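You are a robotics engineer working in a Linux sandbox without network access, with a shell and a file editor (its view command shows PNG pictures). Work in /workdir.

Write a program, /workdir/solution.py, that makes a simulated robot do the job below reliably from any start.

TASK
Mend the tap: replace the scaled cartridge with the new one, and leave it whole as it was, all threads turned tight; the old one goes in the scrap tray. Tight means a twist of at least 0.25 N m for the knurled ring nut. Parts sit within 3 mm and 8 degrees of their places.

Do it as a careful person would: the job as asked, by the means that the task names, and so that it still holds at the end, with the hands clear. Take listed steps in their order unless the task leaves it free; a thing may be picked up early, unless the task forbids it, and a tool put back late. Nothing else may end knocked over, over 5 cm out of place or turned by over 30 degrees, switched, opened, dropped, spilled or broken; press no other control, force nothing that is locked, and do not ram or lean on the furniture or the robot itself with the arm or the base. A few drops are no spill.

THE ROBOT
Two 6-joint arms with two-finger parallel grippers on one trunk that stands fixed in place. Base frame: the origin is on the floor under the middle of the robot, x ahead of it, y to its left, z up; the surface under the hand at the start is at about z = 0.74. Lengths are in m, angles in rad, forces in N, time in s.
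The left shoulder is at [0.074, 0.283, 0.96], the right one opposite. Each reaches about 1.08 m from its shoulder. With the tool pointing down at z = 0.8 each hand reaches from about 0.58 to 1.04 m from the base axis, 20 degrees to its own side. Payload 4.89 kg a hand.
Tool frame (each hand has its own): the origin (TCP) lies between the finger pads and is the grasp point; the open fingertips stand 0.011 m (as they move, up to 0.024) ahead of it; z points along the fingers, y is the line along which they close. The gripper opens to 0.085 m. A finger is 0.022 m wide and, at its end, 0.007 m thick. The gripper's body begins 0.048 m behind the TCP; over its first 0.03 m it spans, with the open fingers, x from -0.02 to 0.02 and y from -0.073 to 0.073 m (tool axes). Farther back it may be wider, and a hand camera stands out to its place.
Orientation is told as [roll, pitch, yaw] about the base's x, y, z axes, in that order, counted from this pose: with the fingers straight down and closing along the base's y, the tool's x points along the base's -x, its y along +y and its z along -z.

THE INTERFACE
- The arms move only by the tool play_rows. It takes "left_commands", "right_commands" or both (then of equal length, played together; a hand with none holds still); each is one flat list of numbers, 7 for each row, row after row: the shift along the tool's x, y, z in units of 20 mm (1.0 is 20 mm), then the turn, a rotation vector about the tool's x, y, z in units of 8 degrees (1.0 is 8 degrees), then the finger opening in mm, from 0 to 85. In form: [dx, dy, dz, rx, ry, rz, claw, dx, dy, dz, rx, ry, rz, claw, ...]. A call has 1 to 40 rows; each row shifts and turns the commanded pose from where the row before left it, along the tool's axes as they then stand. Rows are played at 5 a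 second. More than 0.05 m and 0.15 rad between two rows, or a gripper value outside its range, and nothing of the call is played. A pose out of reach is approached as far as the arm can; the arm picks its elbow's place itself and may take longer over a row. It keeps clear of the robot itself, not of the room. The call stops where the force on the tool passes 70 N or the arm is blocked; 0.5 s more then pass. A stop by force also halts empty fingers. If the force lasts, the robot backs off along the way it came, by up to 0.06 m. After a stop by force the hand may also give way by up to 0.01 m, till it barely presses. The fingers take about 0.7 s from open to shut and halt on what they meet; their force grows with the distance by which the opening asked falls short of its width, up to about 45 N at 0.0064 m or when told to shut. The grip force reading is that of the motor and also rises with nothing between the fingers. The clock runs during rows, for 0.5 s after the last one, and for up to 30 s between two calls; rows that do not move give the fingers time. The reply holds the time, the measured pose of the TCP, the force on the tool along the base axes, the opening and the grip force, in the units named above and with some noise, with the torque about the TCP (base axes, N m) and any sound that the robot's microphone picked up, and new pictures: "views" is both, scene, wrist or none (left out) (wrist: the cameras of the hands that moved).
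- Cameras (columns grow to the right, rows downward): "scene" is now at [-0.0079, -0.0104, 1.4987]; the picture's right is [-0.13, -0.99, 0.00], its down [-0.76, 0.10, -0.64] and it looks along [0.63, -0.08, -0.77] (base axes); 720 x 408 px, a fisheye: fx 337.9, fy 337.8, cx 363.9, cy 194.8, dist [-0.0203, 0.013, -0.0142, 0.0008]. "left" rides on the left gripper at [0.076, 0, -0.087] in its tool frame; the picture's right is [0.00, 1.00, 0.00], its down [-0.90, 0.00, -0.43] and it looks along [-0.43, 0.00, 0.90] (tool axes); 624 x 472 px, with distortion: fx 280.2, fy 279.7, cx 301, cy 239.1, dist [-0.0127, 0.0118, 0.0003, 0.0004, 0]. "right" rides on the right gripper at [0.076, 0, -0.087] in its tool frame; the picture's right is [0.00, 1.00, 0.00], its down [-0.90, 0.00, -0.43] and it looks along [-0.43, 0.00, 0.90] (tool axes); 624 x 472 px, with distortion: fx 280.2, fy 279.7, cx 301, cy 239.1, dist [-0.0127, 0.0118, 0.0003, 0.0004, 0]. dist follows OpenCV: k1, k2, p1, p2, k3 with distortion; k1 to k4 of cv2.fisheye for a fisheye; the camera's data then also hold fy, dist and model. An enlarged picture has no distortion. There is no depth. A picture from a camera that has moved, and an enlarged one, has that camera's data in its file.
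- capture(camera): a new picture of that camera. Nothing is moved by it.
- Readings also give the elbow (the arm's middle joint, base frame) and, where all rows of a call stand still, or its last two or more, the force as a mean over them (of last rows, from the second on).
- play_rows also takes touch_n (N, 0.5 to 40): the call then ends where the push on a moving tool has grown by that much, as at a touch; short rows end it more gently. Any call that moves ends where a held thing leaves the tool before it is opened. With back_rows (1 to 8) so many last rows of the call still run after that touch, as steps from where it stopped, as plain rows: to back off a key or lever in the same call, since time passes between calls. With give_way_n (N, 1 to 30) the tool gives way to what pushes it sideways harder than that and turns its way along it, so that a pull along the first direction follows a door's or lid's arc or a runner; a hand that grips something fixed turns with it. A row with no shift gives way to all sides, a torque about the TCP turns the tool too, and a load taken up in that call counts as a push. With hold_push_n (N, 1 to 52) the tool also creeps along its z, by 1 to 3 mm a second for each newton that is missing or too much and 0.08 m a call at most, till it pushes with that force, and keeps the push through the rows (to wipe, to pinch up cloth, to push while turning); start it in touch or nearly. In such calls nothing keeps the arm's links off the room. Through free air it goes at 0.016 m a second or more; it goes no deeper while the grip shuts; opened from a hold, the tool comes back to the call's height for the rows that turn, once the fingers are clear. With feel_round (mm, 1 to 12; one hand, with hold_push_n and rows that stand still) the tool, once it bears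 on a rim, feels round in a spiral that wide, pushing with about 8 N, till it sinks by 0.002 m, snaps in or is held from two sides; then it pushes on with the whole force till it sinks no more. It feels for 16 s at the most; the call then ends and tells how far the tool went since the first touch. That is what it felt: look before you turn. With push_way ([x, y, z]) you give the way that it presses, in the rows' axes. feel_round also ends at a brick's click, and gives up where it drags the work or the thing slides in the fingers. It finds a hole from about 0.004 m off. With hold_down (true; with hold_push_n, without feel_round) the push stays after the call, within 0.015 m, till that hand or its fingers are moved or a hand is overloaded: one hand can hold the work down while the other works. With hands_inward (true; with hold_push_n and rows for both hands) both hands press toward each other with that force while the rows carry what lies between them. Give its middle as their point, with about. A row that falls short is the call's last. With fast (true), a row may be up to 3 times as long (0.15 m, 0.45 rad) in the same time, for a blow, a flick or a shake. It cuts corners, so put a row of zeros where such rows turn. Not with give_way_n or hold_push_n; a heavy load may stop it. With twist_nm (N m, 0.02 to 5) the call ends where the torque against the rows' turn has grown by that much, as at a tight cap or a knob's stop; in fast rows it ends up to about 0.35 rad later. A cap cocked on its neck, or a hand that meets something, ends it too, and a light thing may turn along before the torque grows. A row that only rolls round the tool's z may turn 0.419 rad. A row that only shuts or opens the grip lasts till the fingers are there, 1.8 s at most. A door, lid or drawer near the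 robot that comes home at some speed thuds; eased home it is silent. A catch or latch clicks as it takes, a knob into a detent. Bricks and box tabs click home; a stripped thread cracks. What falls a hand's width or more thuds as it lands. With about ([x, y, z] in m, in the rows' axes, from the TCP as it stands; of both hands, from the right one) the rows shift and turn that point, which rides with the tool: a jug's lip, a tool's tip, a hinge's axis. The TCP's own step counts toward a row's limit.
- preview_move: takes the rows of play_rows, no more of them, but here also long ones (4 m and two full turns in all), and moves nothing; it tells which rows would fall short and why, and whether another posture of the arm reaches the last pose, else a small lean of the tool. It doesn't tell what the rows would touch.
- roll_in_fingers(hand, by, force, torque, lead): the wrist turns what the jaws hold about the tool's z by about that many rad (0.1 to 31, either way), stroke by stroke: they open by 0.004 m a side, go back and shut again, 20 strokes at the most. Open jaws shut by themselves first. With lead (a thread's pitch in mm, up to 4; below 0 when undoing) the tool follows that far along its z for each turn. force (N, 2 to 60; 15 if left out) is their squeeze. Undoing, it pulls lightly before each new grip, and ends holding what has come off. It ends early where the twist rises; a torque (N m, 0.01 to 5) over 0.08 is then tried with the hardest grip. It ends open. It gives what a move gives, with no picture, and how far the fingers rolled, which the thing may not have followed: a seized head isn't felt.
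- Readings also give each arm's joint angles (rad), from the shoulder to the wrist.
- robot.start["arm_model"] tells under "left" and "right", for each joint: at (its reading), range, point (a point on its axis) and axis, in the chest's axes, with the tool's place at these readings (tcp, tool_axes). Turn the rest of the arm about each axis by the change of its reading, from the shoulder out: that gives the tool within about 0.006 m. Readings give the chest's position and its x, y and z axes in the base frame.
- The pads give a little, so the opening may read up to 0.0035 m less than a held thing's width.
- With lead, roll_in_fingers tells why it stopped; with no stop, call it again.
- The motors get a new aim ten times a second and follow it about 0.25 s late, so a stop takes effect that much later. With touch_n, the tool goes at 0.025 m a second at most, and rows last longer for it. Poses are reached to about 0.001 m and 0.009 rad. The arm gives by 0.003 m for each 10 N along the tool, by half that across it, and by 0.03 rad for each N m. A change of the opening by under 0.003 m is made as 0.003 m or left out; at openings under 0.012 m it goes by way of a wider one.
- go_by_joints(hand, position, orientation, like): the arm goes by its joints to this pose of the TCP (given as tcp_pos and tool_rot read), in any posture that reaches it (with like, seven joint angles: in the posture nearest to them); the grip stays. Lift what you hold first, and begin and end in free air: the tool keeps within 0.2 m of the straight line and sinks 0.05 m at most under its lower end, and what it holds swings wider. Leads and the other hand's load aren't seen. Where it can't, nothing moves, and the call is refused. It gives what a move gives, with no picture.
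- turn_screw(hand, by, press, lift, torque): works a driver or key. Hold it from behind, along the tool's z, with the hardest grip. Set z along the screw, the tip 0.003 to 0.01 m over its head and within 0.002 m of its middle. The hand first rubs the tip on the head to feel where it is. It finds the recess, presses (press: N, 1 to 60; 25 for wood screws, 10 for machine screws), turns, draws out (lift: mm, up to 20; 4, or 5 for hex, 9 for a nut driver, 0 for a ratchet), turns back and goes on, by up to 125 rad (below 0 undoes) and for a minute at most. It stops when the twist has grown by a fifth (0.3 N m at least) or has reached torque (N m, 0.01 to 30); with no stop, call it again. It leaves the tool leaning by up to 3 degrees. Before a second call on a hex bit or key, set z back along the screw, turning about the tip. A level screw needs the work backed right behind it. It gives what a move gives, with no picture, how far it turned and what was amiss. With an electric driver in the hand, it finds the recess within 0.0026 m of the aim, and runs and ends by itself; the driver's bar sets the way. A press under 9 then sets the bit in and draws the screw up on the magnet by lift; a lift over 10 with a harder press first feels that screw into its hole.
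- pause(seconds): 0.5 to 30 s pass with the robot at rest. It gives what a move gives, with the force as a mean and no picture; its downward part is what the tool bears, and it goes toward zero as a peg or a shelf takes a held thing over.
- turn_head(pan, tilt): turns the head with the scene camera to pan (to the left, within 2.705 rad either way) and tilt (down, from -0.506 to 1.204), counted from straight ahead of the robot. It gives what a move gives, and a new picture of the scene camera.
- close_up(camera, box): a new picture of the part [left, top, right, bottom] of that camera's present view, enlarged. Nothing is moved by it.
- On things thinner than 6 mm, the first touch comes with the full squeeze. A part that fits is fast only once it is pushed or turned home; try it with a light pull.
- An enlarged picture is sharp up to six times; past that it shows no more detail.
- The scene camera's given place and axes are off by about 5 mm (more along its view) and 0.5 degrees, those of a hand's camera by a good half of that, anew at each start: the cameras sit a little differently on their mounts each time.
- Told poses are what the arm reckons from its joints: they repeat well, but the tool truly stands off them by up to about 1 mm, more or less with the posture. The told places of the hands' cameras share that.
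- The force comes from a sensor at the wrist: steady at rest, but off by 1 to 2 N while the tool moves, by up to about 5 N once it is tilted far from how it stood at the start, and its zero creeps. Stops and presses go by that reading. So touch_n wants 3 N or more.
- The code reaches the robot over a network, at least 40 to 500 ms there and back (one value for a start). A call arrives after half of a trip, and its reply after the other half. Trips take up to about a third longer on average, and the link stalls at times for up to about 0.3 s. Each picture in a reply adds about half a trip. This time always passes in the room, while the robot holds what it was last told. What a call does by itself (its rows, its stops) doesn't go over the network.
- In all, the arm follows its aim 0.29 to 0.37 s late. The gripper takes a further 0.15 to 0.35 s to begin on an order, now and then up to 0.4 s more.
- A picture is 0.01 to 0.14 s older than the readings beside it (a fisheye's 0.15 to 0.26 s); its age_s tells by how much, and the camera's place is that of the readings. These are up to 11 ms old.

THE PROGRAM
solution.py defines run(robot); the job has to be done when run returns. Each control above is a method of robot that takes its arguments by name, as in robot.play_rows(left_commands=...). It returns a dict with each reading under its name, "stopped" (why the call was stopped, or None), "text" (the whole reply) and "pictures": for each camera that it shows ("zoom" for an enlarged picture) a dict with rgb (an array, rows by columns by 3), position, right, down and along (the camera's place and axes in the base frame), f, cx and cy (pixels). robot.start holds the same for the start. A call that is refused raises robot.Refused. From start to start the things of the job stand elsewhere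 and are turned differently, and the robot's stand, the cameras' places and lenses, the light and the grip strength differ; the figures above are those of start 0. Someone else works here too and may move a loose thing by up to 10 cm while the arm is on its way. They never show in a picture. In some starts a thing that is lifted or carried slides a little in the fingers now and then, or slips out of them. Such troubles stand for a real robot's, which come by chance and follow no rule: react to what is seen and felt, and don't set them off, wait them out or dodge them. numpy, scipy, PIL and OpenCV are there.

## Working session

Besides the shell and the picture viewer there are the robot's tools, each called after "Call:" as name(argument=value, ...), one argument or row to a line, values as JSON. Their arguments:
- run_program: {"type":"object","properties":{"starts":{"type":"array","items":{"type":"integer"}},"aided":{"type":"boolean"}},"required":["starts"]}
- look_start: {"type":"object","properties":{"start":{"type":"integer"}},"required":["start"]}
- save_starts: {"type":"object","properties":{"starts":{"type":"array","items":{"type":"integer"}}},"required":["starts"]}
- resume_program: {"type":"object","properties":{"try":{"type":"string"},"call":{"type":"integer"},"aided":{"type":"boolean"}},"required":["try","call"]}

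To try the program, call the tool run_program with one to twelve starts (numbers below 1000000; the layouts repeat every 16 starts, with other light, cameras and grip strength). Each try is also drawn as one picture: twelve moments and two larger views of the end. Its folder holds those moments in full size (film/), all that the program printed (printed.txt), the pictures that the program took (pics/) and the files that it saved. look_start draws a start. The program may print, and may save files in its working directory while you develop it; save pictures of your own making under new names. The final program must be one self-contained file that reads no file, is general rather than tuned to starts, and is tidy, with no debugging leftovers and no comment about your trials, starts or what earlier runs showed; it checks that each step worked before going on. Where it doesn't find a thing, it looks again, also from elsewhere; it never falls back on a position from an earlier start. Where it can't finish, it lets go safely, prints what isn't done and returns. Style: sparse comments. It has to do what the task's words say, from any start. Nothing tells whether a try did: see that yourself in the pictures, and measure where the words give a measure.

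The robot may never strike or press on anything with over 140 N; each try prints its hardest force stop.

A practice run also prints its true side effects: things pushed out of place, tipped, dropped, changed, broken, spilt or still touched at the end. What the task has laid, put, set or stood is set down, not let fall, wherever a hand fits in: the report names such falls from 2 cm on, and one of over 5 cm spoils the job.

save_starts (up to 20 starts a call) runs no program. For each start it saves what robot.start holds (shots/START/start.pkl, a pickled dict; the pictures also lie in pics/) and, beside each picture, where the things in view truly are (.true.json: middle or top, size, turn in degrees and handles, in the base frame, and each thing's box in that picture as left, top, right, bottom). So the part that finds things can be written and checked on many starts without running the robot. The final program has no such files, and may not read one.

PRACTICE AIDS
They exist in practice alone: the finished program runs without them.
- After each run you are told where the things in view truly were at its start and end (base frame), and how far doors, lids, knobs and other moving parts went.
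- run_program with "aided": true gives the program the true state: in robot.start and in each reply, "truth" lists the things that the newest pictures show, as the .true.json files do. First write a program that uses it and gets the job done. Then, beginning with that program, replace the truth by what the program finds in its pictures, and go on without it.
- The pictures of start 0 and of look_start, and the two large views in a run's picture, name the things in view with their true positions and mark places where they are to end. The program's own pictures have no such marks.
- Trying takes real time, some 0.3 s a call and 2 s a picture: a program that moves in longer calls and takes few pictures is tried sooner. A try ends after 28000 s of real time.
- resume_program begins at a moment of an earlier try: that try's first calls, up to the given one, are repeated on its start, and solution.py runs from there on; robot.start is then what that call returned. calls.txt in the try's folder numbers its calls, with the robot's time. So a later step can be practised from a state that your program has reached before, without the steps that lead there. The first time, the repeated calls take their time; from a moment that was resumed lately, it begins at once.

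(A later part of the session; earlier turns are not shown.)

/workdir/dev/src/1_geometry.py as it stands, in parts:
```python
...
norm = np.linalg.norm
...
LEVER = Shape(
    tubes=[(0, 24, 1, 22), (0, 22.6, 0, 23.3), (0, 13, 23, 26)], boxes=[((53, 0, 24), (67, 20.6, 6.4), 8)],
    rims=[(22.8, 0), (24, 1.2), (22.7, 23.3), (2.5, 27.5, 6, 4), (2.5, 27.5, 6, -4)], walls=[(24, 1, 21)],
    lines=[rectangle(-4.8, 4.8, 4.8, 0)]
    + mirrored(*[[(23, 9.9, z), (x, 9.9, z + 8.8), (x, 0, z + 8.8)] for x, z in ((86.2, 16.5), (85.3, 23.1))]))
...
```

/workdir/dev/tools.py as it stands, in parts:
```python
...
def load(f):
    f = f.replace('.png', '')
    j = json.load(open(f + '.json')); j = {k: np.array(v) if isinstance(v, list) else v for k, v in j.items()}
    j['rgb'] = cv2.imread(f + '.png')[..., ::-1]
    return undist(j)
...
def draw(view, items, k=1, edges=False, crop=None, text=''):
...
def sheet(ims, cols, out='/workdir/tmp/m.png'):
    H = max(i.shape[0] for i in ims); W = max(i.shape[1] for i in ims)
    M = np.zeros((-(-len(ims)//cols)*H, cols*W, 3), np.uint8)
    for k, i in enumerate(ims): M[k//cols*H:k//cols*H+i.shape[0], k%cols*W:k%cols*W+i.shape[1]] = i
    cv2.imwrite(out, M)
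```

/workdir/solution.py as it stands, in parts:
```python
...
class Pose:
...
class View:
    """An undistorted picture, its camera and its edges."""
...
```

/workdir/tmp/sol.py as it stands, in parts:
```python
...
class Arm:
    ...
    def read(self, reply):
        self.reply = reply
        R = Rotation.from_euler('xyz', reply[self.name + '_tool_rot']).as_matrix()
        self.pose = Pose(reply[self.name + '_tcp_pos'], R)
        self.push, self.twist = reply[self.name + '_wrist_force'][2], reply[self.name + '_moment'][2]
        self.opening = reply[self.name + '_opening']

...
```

```bash
cd /workdir && sed -n 1,62p runs/020_start12/log.txt | cut -c1-190 | grep -v "measure_tap"; awk '$1>=97 && $1<=110' runs/020_start12/rows.txt | sed 's/, /,/g' | cut -c1-200
```

```text
[4 6s]    calibrate left 0.74 
[7 11s]    calibrate right 0.72 
[11 13s] == take_off lever
[17 32s]    inspect left tap 0.34 err [ 0.4  0.4 -3.3] yaw 0.1 tilt 0.2/0 
[26 55s]    ! {'heard': 'pop'}
[34 72s]    check_load left 0.34 seen [  2.2  -0.7 -26.8] [ 0.2 -2.5  1.2] held [  2.6  -0.3 -26.8] [ 0.2 -2.5  1.2] err [ 0.6  1.6 -4.6] yaw 1.1 tilt 2.5/0 
[37 79s]    lower left -3.1 at [883.7 190.7 763.8] 
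[40 82s]    glance left lever 0.34 err [-1.6  1.8 -0.1] yaw 1.3 tilt 0.1/0 off [-2.6  0.2 -0. ] 
[40 82s] == take_off dome
[46 97s]    inspect left tap 0.40 err [ 1.5  1.  -0.5] yaw 0.2 tilt 0.4/0 
[55 122s]    ! {'heard': 'pop'}
[63 139s]    check_load left 0.52 seen [ -1.3  -0.1 -28.8] [-0.2 -0.3 -0.1] held [ -0.9   0.1 -28.6] [-0.2 -0.3 -0.1] err [-1.4  0.7  0.4] yaw 0.3 tilt 0.2/0 
[66 146s]    lower left 0.2 at [821.9 425.1 768.8] 
[69 150s]    glance left dome 0.51 err [-0.5  0.7  0. ] yaw 0.2 tilt 0.0/0 off [ 1.5 -0.3  0. ] 
[69 150s] == take_off ring nut
[73 161s]    inspect left tap 0.39 err [-0.8  0.5 -2.2] yaw 0.1 tilt 0.5/0 
[101 234s]    check_load left 0.66 seen [ -0.2  -0.5 -36.1] [-0.1 -0.5 -0.1] held [ -0.   -0.3 -36.2] [-0.1 -0.5 -0.1] err [-1.3  0.5 -0.9] yaw 0.1 tilt 0.6/0 
[104 240s]    lower left -0.1 at [680.  195.8 776.1] 
[107 244s]    glance left ring nut 0.62 err [-1.2  0.4 -0. ] yaw 0.1 tilt 0.2/0 off [-0.1  0.4  0.1] 
[107 244s] == scrap old cartridge
[112 257s]    inspect left tap 0.47 err [ 1.   0.8 -0.4] yaw 0.3 tilt 0.2/0 
[129 296s]    glance left scrap tray 0.39 err [ 3.2  0.2 26.7] yaw 90.6 tilt 0.0/0 off [ 0.2  3.  -0.1] 
[130 296s]    check_load left 0.57 seen [  1.8  -1.  -54. ] [-0.5 -0.4  4.1] held [  1.6  -0.4 -53.5] [-0.5 -0.4  4.1] err [ 1.2  1.6 -1.7] yaw 4.1 tilt 0.8/0 
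[133 306s]    lower left -2.1 at [ 770.5 -110.1  795.4] 
[136 310s]    glance left old cartridge 0.54 err [0.8 0.5 0.4] yaw 1.3 tilt 0.2/0 off [-0.7  0.2 -0. ] 
[136 310s] == fit new cartridge
[141 324s]    inspect left new cartridge 0.50 err [-2.1 -0.4 -0.7] yaw -91.4 tilt 0.6/0 
[148 347s]    glance left tap 0.48 err [-0.7  1.4 -1.1] yaw 0.2 tilt 0.7/0 off [-1.2  0.4  0.2] 
[149 347s]    check_load left 0.16 seen [ 10.1  -0.3 -64.9] [  3.4   0.8 158.7] held [  0.   0. -51.] [  -0.   -0. -180.] err [ 1.8  1.6 -0.6] yaw -90.4 tilt 0.2/1 
[151 353s]    lower left 22.1 at [738.3  73.1 913.1] 
[159 367s]    inspect left tap 0.57 err [ 0.7  1.  -0.4] yaw 0.3 tilt 0.3/0 
[162 376s]    check_load left 0.21 seen [-12.8  -0.3 -49.6] [ 15.5   3.5 163.2] held [  0.   0. -51.] [  -0.   -0. -180.] err [-0.3  1.4  2. ] yaw -89.6 tilt 0.3/3 
[164 381s]    lower left 24.0 at [737.5  73.  915. ] 
[172 395s]    inspect left tap 0.58 err [ 0.7  1.  -0.3] yaw 0.4 tilt 0.3/0 
[175 403s]    check_load left 0.47 seen [ -0.8   1.2 -53.3] [ -3.3  -0.3 173.1] held [ -0.6   1.5 -53.4] [ -3.3  -0.3 173.1] err [ 1.5 -0.4 -1.3] yaw -97.2 tilt 1.9/2 
[177 410s]    lower left 7.5 at [734.9  72.6 900.8] 
[179 413s]    press left  z 0.8986 F 20.0
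[183 420s]    press left  z 0.8979 F 21.2
[187 427s]    press left  z 0.8976 F 19.8
[191 433s]    press left  z 0.8977 F 20.0
[195 440s]    press left  z 0.8976 F 20.2
[199 447s]    press left  z 0.8976 F 19.9
[203 454s]    press left  z 0.8979 F 22.0
[207 460s]    press left  z 0.8975 F 19.9
[211 467s]    press left  z 0.8978 F 20.4
[220 483s]    press left  z 0.9332 F 26.1
[222 487s] PRINT Setback: the new cartridge is not seated
[230 497s] == seek new cartridge
[230 497s]    changes new cartridge [(0.82, 0.43), (0.77, 0.3), (0.82, -0.11), (0.88, 0.09), (0.93, 0.23), (0.96, 0.09)] 
[234 515s]    inspect left new cartridge 0.10 err [  86.8  349.1 -105.7] yaw 125.0 tilt 3.4/4 
[240 531s]    inspect left new cartridge 0.15 err [  -5.3  187.  -110.9] yaw 70.3 tilt 89.1/4 
[245 542s]    inspect right new cartridge 0.24 err [  32.4 -181.3 -117.9] yaw -38.6 tilt 0.8/4 
[253 566s]    inspect left new cartridge 0.14 err [105.8 -13.1 -97.1] yaw 101.5 tilt 90.2/4 
[256 575s]    inspect left new cartridge 0.12 err [ 185.4  120.4 -105.3] yaw -121.3 tilt 87.2/4 
[258 578s]    inspect left new cartridge 0.01 err [ 251.3   -9.9 -105.1] yaw -149.2 tilt 89.1/4 
[264 590s]    inspect left new cartridge 0.40 err [-0.3 -2.1  0.8] yaw 91.6 tilt 2.6/4 
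97 224.8 take_off/pick/unscrew left n=5 claw=0 [0.7391,0.0726,0.9003] [0.004,0.0,2.271] [0.2,0.0,-0.6] [0.01,0.03,-0.02] 0.0483 44.2 None
98 226.7 take_off/pick left n=4 claw=43 [0.739,0.0727,0.9452] [0.004,0.0,2.271] [0.3,-0.2,-0.7] [0.05,0.03,-0.02] 0.0483 23.2 None
99 232.4 take_off/park left n=19 claw=43 [0.6799,0.195,0.7964] [-0.002,0.0,0.178] [0.2,-0.3,-0.3] [0.06,0.01,0.0] 0.0483 23.5 None
100 233.7 take_off/park left n=1 claw=43 [0.6798,0.1948,0.7946] [-0.002,0.0,0.178] [0.2,-0.7,-0.4] [0.11,0.01,-0.01] 0.0483 23.7 None
102 236.0 take_off/park/lower left n=1 claw=43 [0.6799,0.1948,0.7943] [0.0,0.009,0.178] [-0.1,-0.5,-0.2] [0.09,-0.02,0.0] 0.0483 22.7 None
103 237.3 take_off/park/lower left n=1 claw=43 [0.6797,0.1959,0.7949] [0.0,0.009,0.178] [0.1,-0.5,-0.4] [0.08,0.0,0.0] 0.0483 23.9 None
104 240.3 take_off/park/lower left n=11 claw=43 [0.68,0.1958,0.7761] [0.0,0.009,0.178] [-0.1,-0.4,1.1] [0.06,-0.01,0.0] 0.0483 23.5 stopped in row 10 (left hand):
105 242.1 take_off/park left n=1 claw=64 [0.68,0.1958,0.7761] [0.0,0.009,0.178] [0.2,-0.2,0.6] [0.04,0.02,0.0] 0.065 0.1 None
106 244.0 take_off/park left n=4 claw=64 [0.6803,0.1958,0.8428] [0.0,0.009,0.178] [0.2,-0.4,0.3] [0.07,0.02,-0.01] 0.065 0.0 None
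108 250.0 scrap/pick/measure_tap/inspect left n=20 claw=55 [0.7394,0.0721,0.943] [-0.004,0.005,-2.438] [0.3,-0.4,0.5] [0.05,0.04,0.01] 0.0547 0.1 None
109 251.3 scrap/pick/measure_tap/inspect left n=1 claw=55 [0.7393,0.073,0.943] [-0.004,0.005,-2.437] [0.0,-0.4,0.4] [0.06,-0.01,0.0] 0.0547 0.1 None
```

```bash
cd /workdir && cat > dev/k0.py <<'EOF'
import sys, pickle, glob; sys.path[:0] = ['/workdir', '/workdir/dev']
from tools import *
import solution as S
from solution import *
def shots(run):
    L = pickle.load(open(f'runs/{run}/shots.pkl', 'rb'))
    for s in L:
        s['file'] = f"runs/{run}/pics/{s['n']:03d}_zoom.png"
    return L
def view(s):
    pic = dict(s['pic'], rgb=cv2.imread(s['file'])[..., ::-1])
    return View(pic, Pose(*s['corr']) if s['cam'] != 'scene' else Pose())
EOF
ls runs/020_start12/pics | grep png | tr '\n' ' ' | head -c 900; python - <<'EOF'
import sys; sys.path[:0]=['/workdir/dev']
from k0 import *
L=shots('020_start12'); print(); print([ (s['n'],s['ctx'][-1] if s['ctx'] else '') for s in L][:50])
EOF
head -20 runs/020_start12/calls.txt | cut -c1-150
```

```text
000_left.png 000_right.png 000_scene.png 001_scene.png 004_zoom.png 008_zoom.png 011_zoom.png 012_zoom.png 013_zoom.png 017_zoom.png 021_zoom.png 044_zoom.png 051_zoom.png 055_zoom.png 059_zoom.png 082_zoom.png 089_zoom.png 092_zoom.png 094_zoom.png 129_zoom.png 135_zoom.png 139_zoom.png 141_zoom.png 160_zoom.png 161_zoom.png 168_zoom.png 171_zoom.png 174_zoom.png 182_zoom.png 183_zoom.png 191_zoom.png 194_zoom.png 198_zoom.png 205_zoom.png 209_zoom.png 212_zoom.png 269_zoom.png 270_zoom.png 271_zoom.png 273_zoom.png 276_zoom.png 279_zoom.png 282_zoom.png 287_zoom.png 293_zoom.png 296_zoom.png 300_zoom.png 302_zoom.png 305_zoom.png 308_zoom.png 311_zoom.png 315_zoom.png 334_zoom.png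 335_zoom.png 336_zoom.png 338_zoom.png 340_zoom.png 344_zoom.png 347_zoom.png 352_zoom.png 357_zoom.png 361_zoom.png 364_zoom.png 369_zoom.png 374_zoom.png 378_zoom.png 381_zoom.png 384_zoom.png 402_zoom.png 
[(4, 'calibrate'), (7, 'calibrate'), (9, 'survey'), (10, 'survey'), (11, 'survey'), (14, 'inspect'), (17, 'inspect'), (34, 'check_load'), (40, 'glance'), (43, 'inspect'), (46, 'inspect'), (63, 'check_load'), (69, 'glance'), (71, 'inspect'), (73, 'inspect'), (101, 'check_load'), (107, 'glance'), (110, 'inspect'), (112, 'inspect'), (129, 'glance'), (130, 'check_load'), (136, 'glance'), (138, 'inspect'), (141, 'inspect'), (148, 'glance'), (149, 'check_load'), (156, 'inspect'), (159, 'inspect'), (162, 'check_load'), (169, 'inspect'), (172, 'inspect'), (175, 'check_load'), (228, 'survey'), (229, 'survey'), (230, 'survey'), (232, 'inspect'), (234, 'inspect'), (237, 'inspect'), (240, 'inspect'), (245, 'inspect'), (250, 'inspect'), (253, 'inspect'), (256, 'inspect'), (258, 'inspect'), (261, 'inspect'), (264, 'inspect'), (267, 'inspect'), (270, 'inspect'), (288, 'survey'), (289, 'survey')]
1 1.4 s turn_head
2 4.7 s play_rows
3 6.0 s play_rows
4 6.5 s close_up
5 8.2 s play_rows
6 11.3 s play_rows
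7 11.8 s close_up
8 13.4 s play_rows
9 13.9 s close_up
10 14.6 s close_up
11 15.3 s close_up
12 23.2 s play_rows
13 24.5 s play_rows
14 24.9 s close_up
15 30.7 s play_rows
16 32.0 s play_rows
17 32.5 s close_up
18 34.5 s play_rows
19 35.8 s play_rows
20 38.2 s play_rows
```

```bash
cd /workdir && python - <<'EOF'
import re
s=open('dev/k0.py').read()
s=s.replace("""    for s in L:
        s['file'] = f"runs/{run}/pics/{s['n']:03d}_zoom.png"
    return L""","""    files = sorted(glob.glob(f'runs/{run}/pics/*_zoom.png'), key=lambda f: int(f.split('/')[-1].split('_')[0]))
    js = [json.load(open(f[:-3] + 'json')) for f in files]; out = []; k = 0
    for s in L:
        for i in range(k, len(files)):
            if abs(js[i]['cx'] - s['pic']['cx']) < .1 and norm(np.subtract(js[i]['position'], s['pic']['position'])) < 2e-4:
                s['file'] = files[i]; s['run'] = run; k = i + 1; out.append(s); break
    return out""")
open('dev/k0.py','w').write(s)
EOF
python - <<'EOF'
import sys; sys.path[:0]=['/workdir/dev']
from k0 import *
ims=[]
for run,ns in (('020_start12',(138,141,149,175)),('020_start13',(147,148,149,150,158,171))):
    L=shots(run); print(len(L), len(pickle.load(open(f'runs/{run}/shots.pkl','rb'))))
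    for s in L:
        if s['n'] in ns:
            im=cv2.imread(s['file']); print(s['n'],im.shape,s['pic']['f']); k=480/max(im.shape[:2]); ims.append(cv2.resize(im,None,fx=k,fy=k))
sheet(ims,4)
EOF
```

```text
166 166
138 (471, 624, 3) 797.0
141 (471, 624, 3) 1278.8
149 (471, 624, 3) 734.7
175 (471, 624, 3) 734.7
86 86
147 (471, 624, 3) 797.0
150 (471, 624, 3) 1277.8
158 (471, 624, 3) 734.7
171 (471, 624, 3) 734.3
```

View /workdir/tmp/m.png

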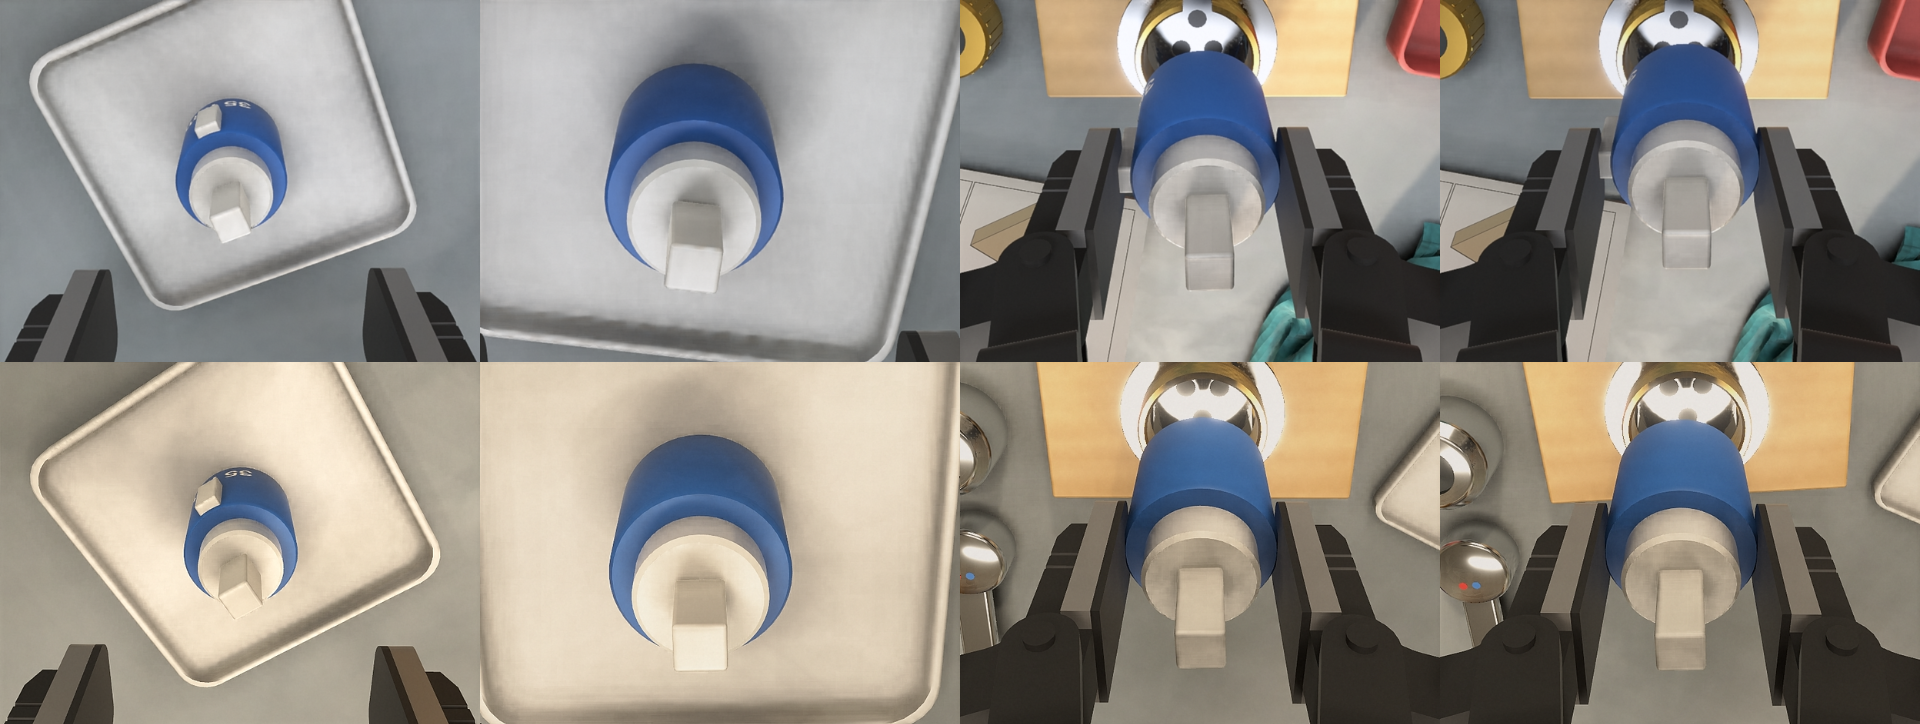

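```bash
cd /workdir && python - <<'EOF'
import sys; sys.path[:0]=['/workdir/dev']
from k0 import *
ims=[]
for run,ns in (('020_start12',(34,40)),('020_start13',(32,37))):
    for s in shots(run):
        if s['n'] in ns:
            v=view(s); sc,p,R=s['fits'][-1]
            ims.append(draw(v,[(LEVER,Pose(p,R))],k=1.5))
sheet(ims,2)
EOF
```

```text
(no output)
```

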